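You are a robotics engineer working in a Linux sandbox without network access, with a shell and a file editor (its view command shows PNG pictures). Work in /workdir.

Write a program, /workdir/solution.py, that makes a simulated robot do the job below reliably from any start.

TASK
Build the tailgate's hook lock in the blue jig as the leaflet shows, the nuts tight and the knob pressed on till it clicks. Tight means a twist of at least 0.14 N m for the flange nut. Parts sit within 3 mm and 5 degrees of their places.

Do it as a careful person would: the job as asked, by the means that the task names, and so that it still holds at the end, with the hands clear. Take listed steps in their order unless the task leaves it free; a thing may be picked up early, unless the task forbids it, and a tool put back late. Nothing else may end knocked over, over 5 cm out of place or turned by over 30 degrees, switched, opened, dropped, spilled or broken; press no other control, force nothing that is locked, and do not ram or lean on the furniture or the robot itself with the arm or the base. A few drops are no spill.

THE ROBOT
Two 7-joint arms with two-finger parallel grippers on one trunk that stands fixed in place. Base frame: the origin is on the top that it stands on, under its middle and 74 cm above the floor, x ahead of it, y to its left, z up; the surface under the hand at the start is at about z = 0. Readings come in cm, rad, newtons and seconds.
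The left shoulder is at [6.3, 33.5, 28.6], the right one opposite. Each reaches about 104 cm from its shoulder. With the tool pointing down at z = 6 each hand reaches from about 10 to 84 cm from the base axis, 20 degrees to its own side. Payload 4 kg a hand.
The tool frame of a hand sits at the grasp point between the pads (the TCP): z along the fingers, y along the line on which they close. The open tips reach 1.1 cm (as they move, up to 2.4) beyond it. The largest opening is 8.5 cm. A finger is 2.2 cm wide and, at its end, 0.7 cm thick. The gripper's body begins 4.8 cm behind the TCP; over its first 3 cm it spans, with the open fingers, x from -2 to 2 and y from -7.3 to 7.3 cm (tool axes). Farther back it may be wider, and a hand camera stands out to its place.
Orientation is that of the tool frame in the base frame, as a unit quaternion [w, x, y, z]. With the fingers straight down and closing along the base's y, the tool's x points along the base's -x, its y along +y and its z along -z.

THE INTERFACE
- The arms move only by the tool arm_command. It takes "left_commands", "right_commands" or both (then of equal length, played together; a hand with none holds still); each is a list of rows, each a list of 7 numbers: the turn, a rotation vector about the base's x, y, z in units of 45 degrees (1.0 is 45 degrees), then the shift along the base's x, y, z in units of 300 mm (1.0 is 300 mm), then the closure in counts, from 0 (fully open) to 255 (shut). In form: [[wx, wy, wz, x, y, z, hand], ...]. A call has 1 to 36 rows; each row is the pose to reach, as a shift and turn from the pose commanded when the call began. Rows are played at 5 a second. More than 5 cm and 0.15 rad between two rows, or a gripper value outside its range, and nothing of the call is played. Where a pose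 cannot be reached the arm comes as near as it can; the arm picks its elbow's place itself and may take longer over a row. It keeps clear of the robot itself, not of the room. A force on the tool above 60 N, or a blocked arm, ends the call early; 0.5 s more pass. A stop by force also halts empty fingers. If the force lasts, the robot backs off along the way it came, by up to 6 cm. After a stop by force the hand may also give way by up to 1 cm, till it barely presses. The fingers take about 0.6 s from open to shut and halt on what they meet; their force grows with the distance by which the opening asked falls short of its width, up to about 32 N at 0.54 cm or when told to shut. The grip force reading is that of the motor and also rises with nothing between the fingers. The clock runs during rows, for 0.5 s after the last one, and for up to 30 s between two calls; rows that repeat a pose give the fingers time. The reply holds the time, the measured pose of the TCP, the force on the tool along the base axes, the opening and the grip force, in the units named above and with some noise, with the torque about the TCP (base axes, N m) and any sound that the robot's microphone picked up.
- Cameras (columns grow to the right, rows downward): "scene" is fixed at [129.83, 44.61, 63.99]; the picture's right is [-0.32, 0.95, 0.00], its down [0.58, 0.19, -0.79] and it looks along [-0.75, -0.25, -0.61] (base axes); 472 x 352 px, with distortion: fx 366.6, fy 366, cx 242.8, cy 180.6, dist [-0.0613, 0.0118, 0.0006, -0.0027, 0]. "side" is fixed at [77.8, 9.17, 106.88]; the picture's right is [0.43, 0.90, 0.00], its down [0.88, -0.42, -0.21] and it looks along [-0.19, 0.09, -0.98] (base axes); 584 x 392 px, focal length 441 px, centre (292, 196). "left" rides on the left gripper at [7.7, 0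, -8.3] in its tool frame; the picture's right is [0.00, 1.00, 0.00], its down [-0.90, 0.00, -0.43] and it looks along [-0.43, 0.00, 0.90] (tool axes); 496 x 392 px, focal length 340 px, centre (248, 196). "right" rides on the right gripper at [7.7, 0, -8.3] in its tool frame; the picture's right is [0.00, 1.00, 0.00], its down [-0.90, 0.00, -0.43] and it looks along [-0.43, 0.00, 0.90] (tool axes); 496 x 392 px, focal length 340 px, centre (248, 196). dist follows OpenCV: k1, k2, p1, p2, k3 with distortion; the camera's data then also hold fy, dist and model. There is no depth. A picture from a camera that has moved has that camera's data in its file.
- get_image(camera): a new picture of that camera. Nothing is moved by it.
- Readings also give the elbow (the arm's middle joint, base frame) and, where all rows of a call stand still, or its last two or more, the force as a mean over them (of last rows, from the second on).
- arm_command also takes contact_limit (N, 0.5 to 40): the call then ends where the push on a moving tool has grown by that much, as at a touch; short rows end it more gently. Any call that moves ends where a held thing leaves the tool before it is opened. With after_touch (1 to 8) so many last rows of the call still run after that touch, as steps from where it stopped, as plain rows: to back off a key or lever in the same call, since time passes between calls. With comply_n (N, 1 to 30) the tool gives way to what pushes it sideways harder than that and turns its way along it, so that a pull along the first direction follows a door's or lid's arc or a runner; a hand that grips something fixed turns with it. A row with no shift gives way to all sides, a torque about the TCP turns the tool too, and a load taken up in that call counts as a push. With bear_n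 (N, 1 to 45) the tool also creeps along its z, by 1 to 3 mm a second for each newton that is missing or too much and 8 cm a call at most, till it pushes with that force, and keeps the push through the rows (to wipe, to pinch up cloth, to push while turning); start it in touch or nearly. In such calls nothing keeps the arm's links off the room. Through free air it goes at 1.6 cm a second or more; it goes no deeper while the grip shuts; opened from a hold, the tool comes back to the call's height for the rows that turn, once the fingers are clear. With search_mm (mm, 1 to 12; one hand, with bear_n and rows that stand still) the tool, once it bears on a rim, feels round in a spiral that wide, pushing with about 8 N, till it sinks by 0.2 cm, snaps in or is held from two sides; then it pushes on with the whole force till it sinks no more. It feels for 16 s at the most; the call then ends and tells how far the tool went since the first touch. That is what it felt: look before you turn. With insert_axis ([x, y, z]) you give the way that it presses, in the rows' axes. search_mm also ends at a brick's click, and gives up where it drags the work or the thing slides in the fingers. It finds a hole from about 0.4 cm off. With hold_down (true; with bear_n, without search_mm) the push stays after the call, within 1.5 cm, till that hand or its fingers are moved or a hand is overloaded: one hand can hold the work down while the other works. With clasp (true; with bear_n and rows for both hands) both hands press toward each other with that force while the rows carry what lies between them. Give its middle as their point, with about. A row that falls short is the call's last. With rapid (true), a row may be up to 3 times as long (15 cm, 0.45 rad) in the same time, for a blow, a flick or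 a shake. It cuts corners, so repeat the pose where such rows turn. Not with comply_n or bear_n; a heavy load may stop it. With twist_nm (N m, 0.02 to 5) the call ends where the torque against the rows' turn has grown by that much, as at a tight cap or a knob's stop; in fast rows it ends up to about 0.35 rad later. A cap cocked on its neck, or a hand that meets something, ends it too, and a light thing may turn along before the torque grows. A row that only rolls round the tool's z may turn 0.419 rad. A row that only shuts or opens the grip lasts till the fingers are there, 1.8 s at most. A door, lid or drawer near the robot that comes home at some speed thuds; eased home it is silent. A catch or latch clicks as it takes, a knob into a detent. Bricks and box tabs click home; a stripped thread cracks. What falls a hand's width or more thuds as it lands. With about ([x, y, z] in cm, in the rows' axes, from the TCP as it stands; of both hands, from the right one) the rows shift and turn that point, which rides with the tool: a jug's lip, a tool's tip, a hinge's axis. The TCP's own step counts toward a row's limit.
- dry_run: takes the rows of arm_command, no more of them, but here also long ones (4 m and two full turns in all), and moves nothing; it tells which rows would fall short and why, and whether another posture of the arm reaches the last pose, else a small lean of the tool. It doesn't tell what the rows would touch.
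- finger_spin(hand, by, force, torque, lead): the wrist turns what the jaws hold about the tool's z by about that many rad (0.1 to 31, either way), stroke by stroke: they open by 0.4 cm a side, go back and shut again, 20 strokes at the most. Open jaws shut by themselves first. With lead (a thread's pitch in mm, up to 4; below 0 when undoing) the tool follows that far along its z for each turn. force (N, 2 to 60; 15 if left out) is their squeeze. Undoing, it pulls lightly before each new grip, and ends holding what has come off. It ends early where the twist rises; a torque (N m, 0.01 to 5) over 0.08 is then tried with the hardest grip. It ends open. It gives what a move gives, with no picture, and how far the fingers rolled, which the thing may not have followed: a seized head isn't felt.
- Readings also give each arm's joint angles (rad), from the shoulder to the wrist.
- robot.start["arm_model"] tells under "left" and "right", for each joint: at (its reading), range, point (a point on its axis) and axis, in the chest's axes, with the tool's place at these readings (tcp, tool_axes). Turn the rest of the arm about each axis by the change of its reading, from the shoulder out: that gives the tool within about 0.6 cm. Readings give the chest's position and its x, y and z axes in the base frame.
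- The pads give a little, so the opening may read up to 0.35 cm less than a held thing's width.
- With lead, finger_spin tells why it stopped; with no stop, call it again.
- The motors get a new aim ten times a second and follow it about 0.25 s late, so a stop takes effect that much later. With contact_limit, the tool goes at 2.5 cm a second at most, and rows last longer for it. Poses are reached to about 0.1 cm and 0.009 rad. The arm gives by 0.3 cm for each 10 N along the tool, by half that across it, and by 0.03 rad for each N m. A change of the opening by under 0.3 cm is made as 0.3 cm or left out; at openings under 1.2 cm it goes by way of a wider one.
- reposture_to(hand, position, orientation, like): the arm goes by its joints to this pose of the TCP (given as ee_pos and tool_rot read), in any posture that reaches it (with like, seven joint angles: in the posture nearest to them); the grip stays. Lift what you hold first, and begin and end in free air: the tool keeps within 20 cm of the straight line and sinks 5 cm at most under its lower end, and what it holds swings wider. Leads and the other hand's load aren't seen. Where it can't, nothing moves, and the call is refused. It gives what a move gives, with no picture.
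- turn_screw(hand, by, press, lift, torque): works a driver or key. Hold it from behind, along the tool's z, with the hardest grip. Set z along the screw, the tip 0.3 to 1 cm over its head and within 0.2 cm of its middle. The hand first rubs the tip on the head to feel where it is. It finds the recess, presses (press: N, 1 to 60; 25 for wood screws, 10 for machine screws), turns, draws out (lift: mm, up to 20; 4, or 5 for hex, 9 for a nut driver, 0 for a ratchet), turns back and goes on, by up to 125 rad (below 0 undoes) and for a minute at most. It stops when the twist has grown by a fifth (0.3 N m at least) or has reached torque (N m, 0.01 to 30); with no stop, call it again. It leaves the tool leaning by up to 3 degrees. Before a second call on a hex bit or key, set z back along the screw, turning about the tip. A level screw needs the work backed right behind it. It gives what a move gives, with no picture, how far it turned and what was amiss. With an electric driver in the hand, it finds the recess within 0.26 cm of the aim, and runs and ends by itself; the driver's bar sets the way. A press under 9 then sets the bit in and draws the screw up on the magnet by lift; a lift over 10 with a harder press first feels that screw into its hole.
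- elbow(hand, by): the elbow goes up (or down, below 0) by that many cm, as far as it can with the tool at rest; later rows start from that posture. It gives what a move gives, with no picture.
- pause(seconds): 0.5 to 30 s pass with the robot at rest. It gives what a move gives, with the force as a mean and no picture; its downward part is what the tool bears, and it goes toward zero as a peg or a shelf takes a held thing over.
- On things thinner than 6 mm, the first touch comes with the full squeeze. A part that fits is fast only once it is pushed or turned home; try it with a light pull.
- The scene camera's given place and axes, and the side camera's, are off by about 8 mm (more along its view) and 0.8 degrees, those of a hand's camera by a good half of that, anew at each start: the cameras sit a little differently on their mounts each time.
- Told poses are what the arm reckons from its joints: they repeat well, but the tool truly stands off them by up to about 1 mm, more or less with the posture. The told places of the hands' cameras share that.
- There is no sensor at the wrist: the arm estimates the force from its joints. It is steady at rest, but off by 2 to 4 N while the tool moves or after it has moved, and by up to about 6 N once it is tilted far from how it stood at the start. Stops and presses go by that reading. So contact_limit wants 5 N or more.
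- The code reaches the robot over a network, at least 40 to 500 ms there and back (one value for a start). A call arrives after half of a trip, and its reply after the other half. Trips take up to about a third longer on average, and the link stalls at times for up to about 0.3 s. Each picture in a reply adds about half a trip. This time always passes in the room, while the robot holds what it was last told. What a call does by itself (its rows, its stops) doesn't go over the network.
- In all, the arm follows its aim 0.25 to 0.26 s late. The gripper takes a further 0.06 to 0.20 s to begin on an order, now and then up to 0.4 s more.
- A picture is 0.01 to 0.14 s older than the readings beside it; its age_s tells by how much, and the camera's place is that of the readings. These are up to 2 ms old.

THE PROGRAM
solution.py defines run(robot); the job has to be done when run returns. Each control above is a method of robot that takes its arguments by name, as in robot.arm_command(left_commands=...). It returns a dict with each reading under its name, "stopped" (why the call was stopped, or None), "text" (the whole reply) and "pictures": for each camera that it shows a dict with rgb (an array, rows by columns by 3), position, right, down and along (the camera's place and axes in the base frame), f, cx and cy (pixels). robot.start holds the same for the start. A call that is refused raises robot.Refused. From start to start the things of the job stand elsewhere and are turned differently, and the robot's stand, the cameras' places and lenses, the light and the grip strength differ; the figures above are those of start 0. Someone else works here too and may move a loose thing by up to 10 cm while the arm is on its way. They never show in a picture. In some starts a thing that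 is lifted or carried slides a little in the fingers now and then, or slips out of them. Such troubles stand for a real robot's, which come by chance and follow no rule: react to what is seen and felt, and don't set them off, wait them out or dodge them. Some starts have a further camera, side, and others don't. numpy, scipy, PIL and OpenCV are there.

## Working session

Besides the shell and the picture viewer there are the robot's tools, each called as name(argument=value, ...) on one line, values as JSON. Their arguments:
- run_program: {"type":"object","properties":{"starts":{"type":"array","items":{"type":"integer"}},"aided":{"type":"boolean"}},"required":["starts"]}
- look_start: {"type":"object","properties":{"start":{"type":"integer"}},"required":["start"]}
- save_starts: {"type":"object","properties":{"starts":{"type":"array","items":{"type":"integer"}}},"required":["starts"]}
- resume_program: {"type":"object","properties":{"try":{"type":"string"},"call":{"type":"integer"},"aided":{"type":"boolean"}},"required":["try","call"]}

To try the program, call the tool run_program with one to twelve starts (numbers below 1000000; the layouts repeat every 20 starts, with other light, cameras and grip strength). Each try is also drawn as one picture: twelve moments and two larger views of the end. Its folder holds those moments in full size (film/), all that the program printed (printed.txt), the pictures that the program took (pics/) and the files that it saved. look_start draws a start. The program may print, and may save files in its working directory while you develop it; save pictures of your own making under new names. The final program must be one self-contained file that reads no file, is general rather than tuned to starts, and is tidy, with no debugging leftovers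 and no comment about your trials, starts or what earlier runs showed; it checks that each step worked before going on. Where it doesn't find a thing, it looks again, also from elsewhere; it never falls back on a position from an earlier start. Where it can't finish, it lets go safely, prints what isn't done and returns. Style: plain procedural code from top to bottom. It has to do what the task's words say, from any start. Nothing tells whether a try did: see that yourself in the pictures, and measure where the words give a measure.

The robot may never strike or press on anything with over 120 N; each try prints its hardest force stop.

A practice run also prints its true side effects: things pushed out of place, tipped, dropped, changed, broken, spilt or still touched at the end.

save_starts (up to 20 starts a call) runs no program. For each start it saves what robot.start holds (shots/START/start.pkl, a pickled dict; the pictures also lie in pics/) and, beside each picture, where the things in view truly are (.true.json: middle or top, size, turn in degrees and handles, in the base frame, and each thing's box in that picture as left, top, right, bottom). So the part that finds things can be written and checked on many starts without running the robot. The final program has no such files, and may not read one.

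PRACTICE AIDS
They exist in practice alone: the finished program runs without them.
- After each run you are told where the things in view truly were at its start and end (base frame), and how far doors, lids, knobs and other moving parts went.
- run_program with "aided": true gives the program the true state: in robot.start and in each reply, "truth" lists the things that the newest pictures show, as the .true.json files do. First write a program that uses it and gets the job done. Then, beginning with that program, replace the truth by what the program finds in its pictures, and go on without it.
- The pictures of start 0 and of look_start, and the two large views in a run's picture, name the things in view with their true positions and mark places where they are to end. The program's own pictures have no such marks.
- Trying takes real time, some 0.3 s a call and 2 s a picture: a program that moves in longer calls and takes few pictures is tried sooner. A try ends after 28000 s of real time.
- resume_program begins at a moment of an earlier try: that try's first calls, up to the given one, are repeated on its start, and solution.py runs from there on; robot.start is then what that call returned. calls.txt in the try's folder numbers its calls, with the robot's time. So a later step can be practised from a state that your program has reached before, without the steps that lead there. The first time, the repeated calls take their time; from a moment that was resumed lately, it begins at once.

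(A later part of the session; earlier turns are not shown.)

```bash
cd /workdir && ls && wc -l src/*.py dev.py x_run.py && cat src/a_base.py src/b_parts.py
```

```text
D.pkl
build.py
cal.pkl
cal0.py
cal2.pkl
core.py
dev.py
e.py
ed.py
geo.py
jig.pkl
lg.sh
lib0.py
lv.py
mont.py
o1.txt
o2.txt
pics
resume.txt
runs
shapes_dev.py
shots
solution.py
src
start0
sv.py
t.py
t2.py
tints.pkl
tune.py
v
vis0.py
x_exp.py
x_run.py
x_survey.py
  153 src/a_base.py
   69 src/b_parts.py
  126 src/c_see.py
  227 src/d_arm.py
  251 src/e_look.py
  189 src/f_find.py
  157 src/g_grasp.py
  174 src/h_handle.py
  115 src/i_build.py
   33 src/r_run.py
   49 dev.py
   35 x_run.py
 1578 total
"""Builds the tailgate's hook lock in the blue jig, step by step as the leaflet shows.

The arm on the jig's side does the work, guided by its hand camera. Lengths are in cm, angles in
rad, and a pose is a 4 x 4 matrix.
"""
from types import SimpleNamespace

import cv2
import numpy as np
from scipy import fft, ndimage
from scipy.spatial import ConvexHull
from scipy.spatial.transform import Rotation

S = SimpleNamespace()  # what the program knows of the robot and the table
UP = np.array([0.0, 0.0, 1.0])
inv = np.linalg.inv
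norm = np.linalg.norm


# ---------------------------------------------------------------- Geometry

def rot(vector):
    return Rotation.from_rotvec(vector).as_matrix()


def turn_of(matrix):
    return Rotation.from_matrix(matrix).as_rotvec()


def about(axis, angle):
    """Rotation about x, y or z (0, 1 or 2); an array of angles gives an array of rotations."""
    cross, angle = np.cross(np.eye(3), np.eye(3)[axis]), np.asarray(angle, float)[..., None, None]
    return np.eye(3) + np.sin(angle) * cross + (1 - np.cos(angle)) * (cross @ cross)


def frame(place=(0, 0, 0), turn=np.eye(3)):
    pose = np.zeros(np.broadcast_shapes(np.shape(place)[:-1], np.shape(turn)[:-2]) + (4, 4))
    pose[..., :3, :3], pose[..., :3, 3], pose[..., 3, 3] = turn, place, 1
    return pose


def flat(x, y, z, yaw=0.0):
    return frame((x, y, z), about(2, yaw))


def raised(pose, height):
    return frame((0, 0, height)) @ pose


def apply(pose, points):
    points = np.asarray(points, float)
    if pose.ndim == 2:
        return points @ pose[:3, :3].T + pose[:3, 3]
    return points @ pose[:, :3, :3].transpose(0, 2, 1) + pose[:, None, :3, 3]


def nudged(pose, step):
    """The pose shifted by step[:3] and turned about its own origin by step[3:]."""
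    return frame(pose[:3, 3] + step[:3], rot(step[3:]) @ pose[:3, :3])


def change(old, new):
    """The step that nudges the old pose into the new one."""
    return np.r_[new[:3, 3] - old[:3, 3], turn_of(new[:3, :3] @ old[:3, :3].T)]


def yaw_of(pose):
    return np.arctan2(pose[1, 0], pose[0, 0])


def unit(vectors):
    return vectors / (norm(vectors, axis=-1, keepdims=True) + 1e-12)


def wrap(angle):
    return (angle + np.pi) % (2 * np.pi) - np.pi


# ---------------------------------------------------------------- Shapes made of convex pieces

def ring(x, y, radius, z, count=32):
    angle = np.arange(count) * 2 * np.pi / count
    return np.c_[x + radius * np.cos(angle), y + radius * np.sin(angle), np.full(count, z)]


def lathe(profile, x=0.0, y=0.0, count=32):
    """A turned piece, from (radius, z) pairs."""
    return np.vstack([ring(x, y, radius, z, count) for radius, z in profile])


def slab(discs, low, high):
    """A flat piece stretched round (x, y, radius) discs."""
    return np.vstack([ring(x, y, radius, z) for x, y, radius in discs for z in (low, high)])


def box(x0, x1, y0, y1, z0, z1):
    return np.array([[x, y, z] for x in (x0, x1) for y in (y0, y1) for z in (z0, z1)], float)


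def planes_of(piece):
    return np.unique(ConvexHull(piece).equations.round(5), axis=0)


def depth_in(planes, points):
    """How deep the points lie in a convex piece; below zero outside."""
    return -(points @ planes[:, :3].T + planes[:, 3]).max(1)


def hull_edges(piece, spacing):
    """Rows of (point, direction, one face's normal, the other's) along a piece's edges."""
    hull, rows = ConvexHull(piece), []
    for face, (corners, others) in enumerate(zip(hull.simplices, hull.neighbors)):
        for k, other in enumerate(others):
            first, second = hull.equations[[face, other], :3]
            if other < face or first @ second > 0.9999:
                continue
            a, b = piece[corners[k - 1]], piece[corners[k - 2]]
            count = max(1, round(norm(b - a) / spacing))
            for share in (np.arange(count) + 0.5) / count:
                rows.append([a + share * (b - a), unit(b - a), first, second])
    return np.array(rows)


def hull_skin(piece, spacing):
    """Rows of (point, normal) spread over a piece's faces."""
    hull, random = ConvexHull(piece), np.random.default_rng(0)
    corners = piece[hull.simplices]
    area = norm(np.cross(corners[:, 1] - corners[:, 0], corners[:, 2] - corners[:, 0]), axis=1)
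    face = random.choice(len(area), int(hull.area / spacing ** 2) + 1, p=area / area.sum())
    points = np.einsum("nk,nkd->nd", random.dirichlet([1, 1, 1], len(face)), corners[face])
    return np.stack([points, hull.equations[face, :3]], 1)


def shape(pieces, holes=(), spacing=0.2):
    """Edges and skin of a body made of convex pieces; holes are (x, y, radius, z of the rim)."""
    planes = [planes_of(piece) for piece in pieces]
    edges, skin = [], []
    for k, piece in enumerate(pieces):
        rim, face = hull_edges(piece, spacing), hull_skin(piece, 1.5 * spacing)
        for other in planes[:k] + planes[k + 1:]:
            for side, across in ((2, 3), (3, 2)):
                outside = rim[:, 0] + 0.03 * rim[:, side] - 0.005 * rim[:, across]
                rim = rim[(depth_in(other, outside) < 0) | (abs(rim[:, side, 2]) > 0.95)]
            face = face[depth_in(other, face[:, 0] + 0.03 * face[:, 1]) < 0]
        edges.append(rim)
        skin.append(face)
    skin = np.vstack(skin)
    for x, y, radius, z in holes:
        out = ring(0, 0, 1, 0, max(16, int(2 * np.pi * radius / spacing)))
        edges.append(np.stack([out * radius + (x, y, z), np.cross(UP, out), 0 * out + UP, -out], 1))
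        skin = skin[norm(skin[:, 0, :2] - (x, y), axis=1) > radius]
    return SimpleNamespace(pieces=pieces, planes=planes, edges=np.vstack(edges), skin=skin,
                           corners=np.vstack(pieces))


# ---------------------------------------------------------------- The parts and their places

STUDS = [(-4.2, 0.0), (4.2, 0.0), (0.0, 2.6)]  # for the hook, the lever and the buffer
TAILS = [(-3.4, -3.2), (3.4, -3.2)]
PIN_HOLE = (7.3, 0.0)
NEST = flat(0, 0.15, 1.0)  # the back plate in the jig


def tube(outer, inner, height):
    return shape([lathe([(outer, 0), (outer, height)])], [(0, 0, inner, height)], 0.15)


def jig_shape():
    blocks = [box(x - 1.46, x + 1.46, y - 0.29, y + 0.29, 0.9, 1.5) for x in (-4.55, 5.5) for y in (-5.09, 5.09)]
    stops = [box(-7.73, -7.16, -3.39, -1.15, 0.9, 1.5), box(8.77, 9.34, -4.09, -2.15, 0.9, 1.5)]
    striker = [lathe([(2.7, 0.9), (2.7, 1.68)], -10.8, 0.15), lathe([(0.8, 1.4), (0.8, 3.1), (0.56, 3.6)], -10.8, 0.15)]
    fork = [box(9.65, 13, -1.62, 1.92, 0.9, 1.68), box(9.73, 10.83, 1.35, 1.85, 1.4, 2.31),
            box(9.73, 10.83, -1.55, -1.05, 1.4, 2.31)]
    bolts = [lathe([(0.83, 0.9), (0.83, 1.23)], x, y) for x in (-13.73, 13.73) for y in (-5.56, 5.56)]
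    return shape([box(-15, 15, -6.8, 6.8, 0, 1)] + blocks + stops + striker + fork + bolts, spacing=0.3)


def hook_shape():
    spine = [(0, 0), (-2.87, 1.25), (-6.7, 1.87), (-7.57, 1.64), (-8.27, 0.94), (-8.5, 0), (-8.27, -0.94)]
    arm = [slab([(*a, 0.98), (*b, 0.98)], 0, 1) for a, b in zip(spine, spine[1:])]
    return shape([slab([(0, 0, 1.71), (0.8, -3.2, 1.11)], 0, 1)] + arm, [(0, 0, 0.84, 1), (0.8, -3.2, 0.43, 1)])


def lever_shape():
    pieces = [slab([(0, 0, 1.71), (-0.8, -3.2, 1.11)], 0, 1), slab([(0, 0, 1), (8, 0, 1)], 0, 1),
              lathe([(0.5, 0.9), (0.5, 2.4), (0.38, 2.8)], 8, 0)]
    return shape(pieces, [(0, 0, 0.84, 1), (-0.8, -3.2, 0.43, 1), (3.1, 0, 0.45, 1)])


def back_shape():
    studs = [lathe([(0.49, 0.1), (0.49, 5.15), (0.39, 5.48)], x, y) for x, y in STUDS]
    return shape([box(-7, 8.61, -4.8, 4.49, 0, 0.25), box(-6.96, 8.56, 4.26, 4.5, 0, 2.56)] + studs,
                 [(*PIN_HOLE, 0.45, 0.25)], 0.25)


def cover_shape():
    sheet = slab([(x, y, 0.65) for x in (-5.38, 7.98) for y in (-3.87, 3.27)], 0, 0.25)
    return shape([sheet, box(-2.5, 2.5, -4.78, -4.54, 0, 2.35)],
                 [(x, y, 0.53, 0.25) for x, y in STUDS] + [(*PIN_HOLE, 0.45, 0.25)], 0.25)


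def make_shapes():
    return {
        "jig": jig_shape(),
        "leaflet": shape([np.array([[x, y + d, z] for x in (-21, 21) for y, z in ((0, 0.3), (14.5, 28.3)) for d in (0, 0.2)])], spacing=0.8),
        "pin block": shape([box(-8.1, 8.1, -1.8, 1.8, 0, 4.2)], spacing=0.4),
        "washer stand": shape([box(-5, 5, -2, 2, 0, 0.3)] + [box(x - 0.7, x + 0.7, -2, 2, 0.1, 1.2) for x in (-3, 3)], spacing=0.3),
        "back plate": back_shape(),
        "buffer": tube(1.09, 0.55, 3.3),
        "bush": tube(0.79, 0.53, 3.3),
        "washer": tube(1.48, 0.86, 0.4),
        "lever": lever_shape(),
        "hook": hook_shape(),
        "link bar": shape([slab([(-3.4, 0, 1.01), (3.4, 0, 1.01)], 0, 0.8)], [(x, 0, 0.43, 0.8) for x in (-3.4, 3.4)]),
        "link pin": shape([lathe([(0.79, 1.7), (0.79, 2.55), (0.7, 2.7)]), lathe([(0.28, 0), (0.39, 0.3), (0.39, 1.75)])], spacing=0.15),
        "collar": tube(1.25, 0.85, 1.8),
        "cover plate": cover_shape(),
        "nut": shape([lathe([(1.08, 0), (1.08, 0.2)]), lathe([(0.98, 0.1), (0.98, 1.4)], count=6)], [(0, 0, 0.5, 1.4)], 0.15),
        "safety pin": shape([lathe([(0.24, 0), (0.38, 0.45), (0.38, 3.85)]), lathe([(0.7, 3.8), (0.7, 4.85)]),
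                             lathe([(1.1, 4.8), (1.1, 5.6), (0.88, 5.8)])], spacing=0.15),
        "knob": shape([lathe([(0.87, 0), (0.87, 0.9)]), lathe([(0.87, 0.86), (1.39, 1.88), (1.5, 2.6), (1.2, 3.3)])], spacing=0.15),
    }
```

```bash
cd /workdir && cat src/c_see.py src/d_arm.py
```

```text
# ---------------------------------------------------------------- Matching shapes to pictures

def project(view, points):
    local = apply(inv(view.camera), points)
    return local[..., :2] / np.maximum(local[..., 2:], 0.1) * view.focal + view.centre


def in_picture(view, pixels, border=3):
    return ((pixels > border) & (pixels < np.array(view.image.shape[1::-1]) - 1 - border)).all(-1)


def sample(image, pixels):
    return cv2.remap(image, pixels.astype(np.float32), None, cv2.INTER_CUBIC,
                     borderMode=cv2.BORDER_REPLICATE)


def solids(body, pose):
    """The planes of a placed body's pieces, each set with a ball that holds the piece."""
    return [(planes @ inv(pose), apply(pose, piece.mean(0)), norm(piece - piece.mean(0), axis=1).max())
            for planes, piece in zip(body.planes, body.pieces)]


def hidden(points, eye, blockers):
    """Which points a blocker hides from the eye."""
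    covered, ray = np.zeros(len(points), bool), unit(points - eye)
    for planes, middle, radius in blockers:
        along = ray @ (middle - eye)
        near = np.flatnonzero(~covered & ((middle - eye) @ (middle - eye) - along ** 2 < radius ** 2))
        if len(near):
            here = points[near] @ planes[:, :3].T + planes[:, 3] + 0.015
            there = planes[:, :3] @ eye + planes[:, 3] + 0.015
            cut = here / np.where(here == there, 1e-9, here - there)
            covered[near] = (~((here > 0) & (there > 0)).any(1)
                             & (np.where(here > 0, cut, 0).max(1) < np.where(there > 0, cut, 1).min(1)))
    return covered


def visible(body, pose, view, rows, blockers):
    """Of rows that begin with a point and a direction on a body, those in view, in the base frame."""
    points, directions = apply(pose, rows[:, 0]), rows[:, 1] @ pose[:3, :3].T
    seen = in_picture(view, project(view, points))
    seen[seen] = ~hidden(points[seen], view.camera[:3, 3], [*view.blockers, *solids(body, pose), *blockers])
    return points[seen], directions[seen]


def contour(body, eye):
    """The edges that show from an eye in the body's frame: its silhouette and its sharp creases."""
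    points, _, first, second = body.edges.transpose(1, 0, 2)
    front, back = (((eye - points) * normal).sum(1) > 0 for normal in (first, second))
    return body.edges[(front != back) | (front & ((first * second).sum(1) < 0.8))]


def outline(body, pose, view, blockers=()):
    return visible(body, pose, view, contour(body, apply(inv(pose), view.camera[:3, 3])), blockers)


def contrast(step, level):
    """The strength of a colour step; a change of hue counts for more than one of shade."""
    shade = step.mean(-1, keepdims=True)
    return np.sqrt(shade[..., 0] ** 2 + 4 * ((step - shade) ** 2).mean(-1)) / (level + 20)


def seek_edges(view, points, directions, reach):
    """Seeks an edge within reach pixels across each point.

    Gives how far off it is, how a shift of the point changes that, and how clear the edge is.
    """
    if not len(points):
        return np.zeros(0), np.zeros((0, 3)), np.zeros(0)
    pixels = project(view, points)
    along = unit(project(view, points + 0.01 * directions) - pixels)
    across = np.c_[-along[:, 1], along[:, 0]]
    steps = np.arange(-reach - 1.5, reach + 1.6, 0.5)
    lines = pixels[:, None] + steps[:, None] * across[:, None]
    profile = sum(sample(view.image, lines + k * along[:, None]) for k in (-1, 0, 1)) / 3
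    strength = contrast(profile[:, 2:] - profile[:, :-2], profile.mean((1, 2))[:, None])
    peaks = (strength[:, 1:-1] >= strength[:, :-2]) & (strength[:, 1:-1] > strength[:, 2:])
    best = np.argmax(peaks * np.minimum(strength[:, 1:-1], 0.15) * np.exp(-(steps[2:-2] / reach) ** 2), 1)
    row = np.arange(len(points))
    before, peak, after = strength[row, best], strength[row, best + 1], strength[row, best + 2]
    offset = steps[2:-2][best] + 0.25 * (before - after) / np.minimum(before - 2 * peak + after, -1e-9)
    found = peaks[row, best] & (peak > 0.025)
    local = apply(inv(view.camera), points)
    slope = np.c_[across, -(across * local[:, :2]).sum(1) / local[:, 2]] * view.focal / local[:, 2:]
    return found * offset, slope @ view.camera[:3, :3].T, found * np.minimum(peak / 0.08, 1)


def solve(slopes, offsets, weights, reach, slack, drift):
    """The step that best explains the offsets, leaves outliers out and keeps the drift in its slack."""
    step, stiffness = np.zeros(len(slack)), 1 / np.square(slack)
    for scale in np.geomspace(reach, max(0.45, reach / 6), 8):
        pull = slopes.T * weights / (1 + ((offsets - slopes @ step) / scale) ** 2)
        step = np.linalg.solve(pull @ slopes + np.diag(stiffness), pull @ offsets - stiffness * drift)
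    return step


def fit(parts, views, pivot, slack, blockers=(), reaches=(4, 3, 2, 1.5)):
    """The motion that brings the outlines of parts, as (body, pose), onto the edges in the views.

    The slack tells how freely they may shift along the pivot's axes and turn about them.
    """
    step, motion = np.zeros(6), np.eye(4)
    for reach in reaches:
        found, moved = [], [(body, motion @ pose) for body, pose in parts]
        each_other = [solid for part in moved for solid in solids(*part)] if len(parts) > 1 else []
        for view in views:
            outlines = [outline(*part, view, [*blockers, *each_other]) for part in moved]
            points, directions = (np.vstack(column) for column in zip(*outlines))
            offset, slope, weight = seek_edges(view, points, directions, reach)
            slope = slope @ pivot[:3, :3]
            found.append(np.c_[slope, np.cross(apply(inv(pivot), points) - step[:3], slope), offset, weight])
        found = np.vstack(found)
        step += solve(found[:, :6], found[:, 6], found[:, 7], reach, slack, step)
        motion = pivot @ frame(step[:3], rot(step[3:])) @ inv(pivot)
    return motion


def support(body, pose, views, blockers=()):
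    """The share of a body's outline that lies on edges in the views."""
    hits = [np.zeros(1)]
    for view in views:
        offset, _, weight = seek_edges(view, *outline(body, pose, view, blockers), 2)
        hits.append(np.minimum(1, 1.5 * weight) * (abs(offset) < 1.1))
    return np.concatenate(hits).mean()


# ---------------------------------------------------------------- The arm and the hand

UPPER_ARM, FOREARM, WRIST = 42.08, 31.43, 30.95
LOWEST = np.array([-3.05, -2.2, -3.05, 0.04, -3.05, -2.04, -3.05])
HIGHEST = np.array([3.05, 2.2, 3.05, 2.53, 3.05, 2.04, 3.05])
HALF_TURN = np.diag([-1.0, -1.0, 1.0])
MOUNT = frame((7.7, 0, -8.35), about(2, np.pi / 2) @ about(0, np.radians(-25.5)))  # the hand camera
OPEN = 8.5


def shoulder():
    return np.array([6.0, 33.0 * S.side, 28.57])


def joints_for(poses):
    """Joint angles with the elbow straight up, and how far they stay inside their limits."""
    arm = poses[..., :3, 3] - WRIST * poses[..., :3, 2] - shoulder()
    span, swing = norm(arm, axis=-1), np.arctan2(arm[..., 1], arm[..., 0])
    bend = np.arccos(np.clip((span ** 2 - UPPER_ARM ** 2 - FOREARM ** 2) / (2 * UPPER_ARM * FOREARM), -1, 1))
    pitch = np.arccos(arm[..., 2] / span) - np.arctan2(FOREARM * np.sin(bend), UPPER_ARM + FOREARM * np.cos(bend))
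    rest = about(1, -pitch - bend) @ about(2, -swing) @ poses[..., :3, :3] @ HALF_TURN
    roll = np.arctan(rest[..., 1, 2] / (rest[..., 0, 2] + 1e-12))
    rest = about(2, -roll) @ rest
    nod, spin = np.arctan2(rest[..., 0, 2], rest[..., 2, 2]), np.arctan2(rest[..., 1, 0], rest[..., 1, 1])
    joints = np.stack([-S.side * swing, pitch, 0 * pitch, bend, S.side * roll, nod, S.side * spin], -1)
    margin = np.minimum(joints - LOWEST, HIGHEST - joints) * (1, 1, 1, 3, 1, 1, 1)
    return joints, np.minimum(margin.min(-1), (UPPER_ARM + FOREARM - 0.6 - span) / 6)


def pose_at(joints):
    turn = about(2, -S.side * joints[..., 0]) @ about(1, joints[..., 1])
    place = shoulder() + UPPER_ARM * turn[..., 2]
    turn = turn @ about(2, S.side * joints[..., 2]) @ about(1, joints[..., 3])
    place = place + FOREARM * turn[..., 2]
    turn = turn @ about(2, S.side * joints[..., 4]) @ about(1, joints[..., 5]) @ about(2, S.side * joints[..., 6])
    return frame(place + WRIST * turn[..., 2], turn @ HALF_TURN)


def shoulder_load(poses, weight):
    """The moment in N m that the shoulder bears with a weight in N in the hand; it lifts about 33.5."""
    joints = joints_for(poses)[0]
    outward = unit((poses[..., :3, 3] - WRIST * poses[..., :3, 2] - shoulder()) * (1, 1, 0))
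    upper, fore = np.sin(joints[..., 1]), np.sin(joints[..., 1] + joints[..., 3])
    hand = (poses[..., :3, 2] * outward).sum(-1)
    return 20.1 * upper + 9.5 * fore + 3.04 * hand + weight * (UPPER_ARM * upper + FOREARM * fore + WRIST * hand) / 100


def attitude(yaw, lean):
    """The tool pointing down with its camera towards yaw; a lean lifts the camera's side."""
    return about(2, yaw) @ about(1, -np.asarray(lean)) @ np.diag([1.0, -1.0, -1.0])


def tip_at(opening):
    """How far the finger tips reach beyond the TCP."""
    return np.sqrt(5.75 ** 2 - (opening / 2 - 0.57) ** 2) - 3.3


def finger_solids(opening):
    """The fingers as they block the hand camera's view, in the tool frame."""
    tip, y = tip_at(opening), opening / 2
    finger = [box(-1.2, 1.2, y - 0.06, y + 0.8, tip - 3.8, tip + 0.1), box(-1.05, 1.05, y + 0.1, y + 1.5, tip - 4, tip - 0.5),
              np.vstack([box(-1.5, 1.5, y, y + 1.7, tip - 5, tip - 3.6), box(-1.7, 1.7, y, y + 3.2, tip - 5.6, tip - 4.3),
                         box(-2, 2, 0.6, 7.3, -9.5, -7.6)])]
    pieces = [piece * (1, side, 1) for piece in finger for side in (1, -1)]
    return SimpleNamespace(pieces=pieces, planes=[planes_of(piece) for piece in pieces])


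def hand_balls(opening):
    """The hand as rows of (x, y, z, radius) in the tool frame."""
    tip, y = tip_at(opening), opening / 2
    balls = [(x, y + out, tip - back, 0) for x in np.linspace(-1.1, 1.1, 5) for out in (0, 0.7) for back in (0, 0.7, 1.5, 2.5, 3.5)]
    balls += [(x, y + 1.35, tip - back, 0) for x in (-0.9, 0, 0.9) for back in (0.65, 1.5, 2.5, 3.5)]
    knuckle = np.array([y + 2.3, tip - 5.2])
    links = [*np.linspace((y + 0.9, tip - 4.5), knuckle, 3), *np.linspace(knuckle, (y / 3 + 5.2, -8.4), 4)[1:]]
    balls += [(x, *link, 0.95) for x in (-0.8, 0.8) for link in links]
    balls += [(x, across, -6.2, 1.4) for x in (-0.8, 0.8) for across in (0.7, 2.1)]
    balls += [(5.5, 3.2, -16.3, 2.8)]
    balls = np.array(balls)
    body = [(0, 0, -z, 4.6) for z in (11, 14, 18, 22, 26)] + [(0, 0, -WRIST, 5.5)]
    return np.vstack([balls, balls * (1, -1, 1, 1), body, [(8.3, 0, -10.4, 2.4), (5, 0, -11.5, 1.5), (-4.5, 0, -10.7, 2.9), (5.5, 0, -16.3, 2.8)]])


def own_solids():
    """The robot's mast and pedestals, and the room that the resting arm takes."""
    pieces = [lathe([(5.5, 0), (5.5, 8)]), box(-10, 8.6, -3.6, 3.6, 7.5, 13), lathe([(3, 0), (3, 90)], count=12),
              lathe([(5, 0), (5, 36)], 6, 33 * S.side, 16), box(-20, 70, -60, -21, 0, 90) * (1, S.side, 1)]
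    return solids(SimpleNamespace(pieces=pieces, planes=[planes_of(piece) for piece in pieces]), np.eye(4))


def obstacles(*but):
    """Solids of all that stands about, but for the given things."""
    return S.own + [solid for thing in S.things if not any(thing is other for other in (S.held, *but))
                    for solid in solids(S.shapes[thing.kind], thing.pose)]


def clearance(poses, balls, around, most=2.0):
    """For each pose, the least gap between the balls and the solids around; the table is left out."""
    points = apply(poses, balls[:, :3])
    gaps, radii = np.full(points.shape[:2], most), np.broadcast_to(balls[:, 3], points.shape[:2])
    low, high = points.min(0) - balls[:, 3:], points.max(0) + balls[:, 3:]
    for planes, middle, radius in around:
        which = np.flatnonzero(norm(np.clip(middle, low, high) - middle, axis=1) < radius + most)
        if len(which):
            pose, ball = np.nonzero(norm(points[:, which] - middle, axis=2) < radius + most + balls[which, 3])
            near = (pose, which[ball])
            gaps[near] = np.minimum(gaps[near], -depth_in(planes, points[near]) - radii[near])
    return gaps.min(1)


def lowest(poses, balls):
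    return (poses[:, 2, :3] @ balls[:, :3].T + poses[:, 2, 3:] - balls[:, 3]).min(1)


def moving_balls():
    """The hand as it is now, with what it holds."""
    balls = hand_balls(opening())
    if S.held is None:
        return balls
    points = apply(S.grip, S.shapes[S.held.kind].edges[::4, 0])
    return np.vstack([balls, np.c_[points, np.zeros(len(points))]])


def free_room(poses):
    """The gap from the hand and its load to anything, the table included."""
    balls = moving_balls()
    return np.minimum(clearance(poses, balls, obstacles()), lowest(poses, balls) - S.table)


# ---------------------------------------------------------------- Moving

def reading(name):
    return np.array(S.reply[f"{S.hand}_{name}"], float)


def tool():
    return frame(reading("ee_pos"), Rotation.from_quat(np.roll(reading("tool_rot"), -1)).as_matrix())


def opening():
    return float(np.clip(reading("opening"), 0, OPEN))


def counts(width):
    return int(np.clip(round((8.55 - width) / 0.0337), 0, 255))


def take(reply):
    """Keeps the reply to a move; tells whether the move ran to its end."""
    S.reply = reply
    S.aim = tool()
    return not reply["stopped"]


def play(steps, **options):
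    """Plays rows, each a shift and a turn from the present aim; tells whether they ran to their end."""
    rows = [[*map(float, step[3:] / (np.pi / 4)), *map(float, step[:3] / 30), S.closure] for step in steps]
    aim = nudged(S.aim, steps[-1])
    ran = take(S.robot.arm_command(**{f"{S.hand}_commands": rows}, **options))
    error = change(aim, tool())
    if ran and "bear_n" not in options and norm(error[:3]) < 0.3 and norm(error[3:]) < 0.03:
        S.aim = nudged(aim, 0.3 * error)  # the joints move in steps, so the tool scatters round its aim
    return ran


def glide(goal, stride=3.0, **options):
    """Moves the tool in a straight line, by at most stride a row; tells whether it got there."""
    while True:
        step = change(S.aim, goal)
        rows = int(max(norm(step[:3]) / stride, norm(step[3:]) / 0.12)) + 1
        if not play([step * k / rows for k in range(1, min(rows, 36) + 1)], **options):
            return False
        if rows <= 36:
            return True


def set_fingers(width):
    if counts(width) != S.closure:
        S.closure = counts(width)
        play(np.zeros((2, 6)))


def swing(joints):
    """Goes by the joints to a posture, in halves where the whole way is refused."""
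    now, goal = reading("joint angles"), pose_at(joints)
    try:
        return take(S.robot.reposture_to(
            hand=S.hand, position=goal[:3, 3].tolist(), like=np.clip(joints, LOWEST, HIGHEST).tolist(),
            orientation=np.roll(Rotation.from_matrix(goal[:3, :3]).as_quat(), 1).tolist()))
    except S.robot.Refused:
        return abs(joints - now).max() > 0.3 and swing((now + joints) / 2) and swing(joints)


def route(start, now, goal):
    """The lowest clear way to a pose: up, across by the joints, and down. Gives its corners, or None."""
    needed = min(1.2, *(free_room(np.array([start, goal])) - 0.1))
    for height in min(start[2, 3], goal[2, 3]) + np.array([0, 3, 6, 10, 15, 21, 28]):
        ends = np.array([raised(pose, max(0, height - pose[2, 3])) for pose in (start, goal)])
        (first, last), margin = joints_for(ends)
        if margin[1] < 0 or (margin[0] < -0.05 and height > start[2, 3]):
            continue
        first = now + wrap(first - joints_for(start)[0])
        across = free_room(pose_at(np.linspace(first, last, 25)))
        upright = np.vstack([np.linspace(pose, end, 8) for pose, end in zip((start, goal), ends)])
        if across[3:-3].min() > 1 and across.min() > needed - 0.3 and free_room(upright).min() > min(needed, 0.2) - 0.2:
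            return ends
    return None


def travel(goal, detour=True):
    """Takes the tool to a pose without touching anything; tells whether it got there."""
    start, now = tool(), reading("joint angles")
    step = change(start, goal)
    shift, turn = norm(step[:3]), norm(step[3:])
    alike = abs(joints_for(goal)[0] - now).max() < 1.4 and abs(now[2]) < 0.3
    if (shift < 8 and turn < 0.45) or (shift < 14 and turn < 1.3 and alike):
        line = np.array([nudged(start, share * step) for share in np.linspace(0, 1, 12)])
        room = free_room(line)
        if room.min() > min(1.0, room[0] - 0.1, room[-1] - 0.1) and joints_for(line)[1].min() > 0:
            return glide(goal)
    ends = route(start, now, goal)
    if ends is None:
        return detour and travel(S.home, False) and travel(goal, False)
    if ends[0][2, 3] > start[2, 3] + 0.1 and not glide(ends[0]):
        return False
    return swing(joints_for(ends[1])[0]) and (ends[1][2, 3] < goal[2, 3] + 0.1 or glide(goal))
```

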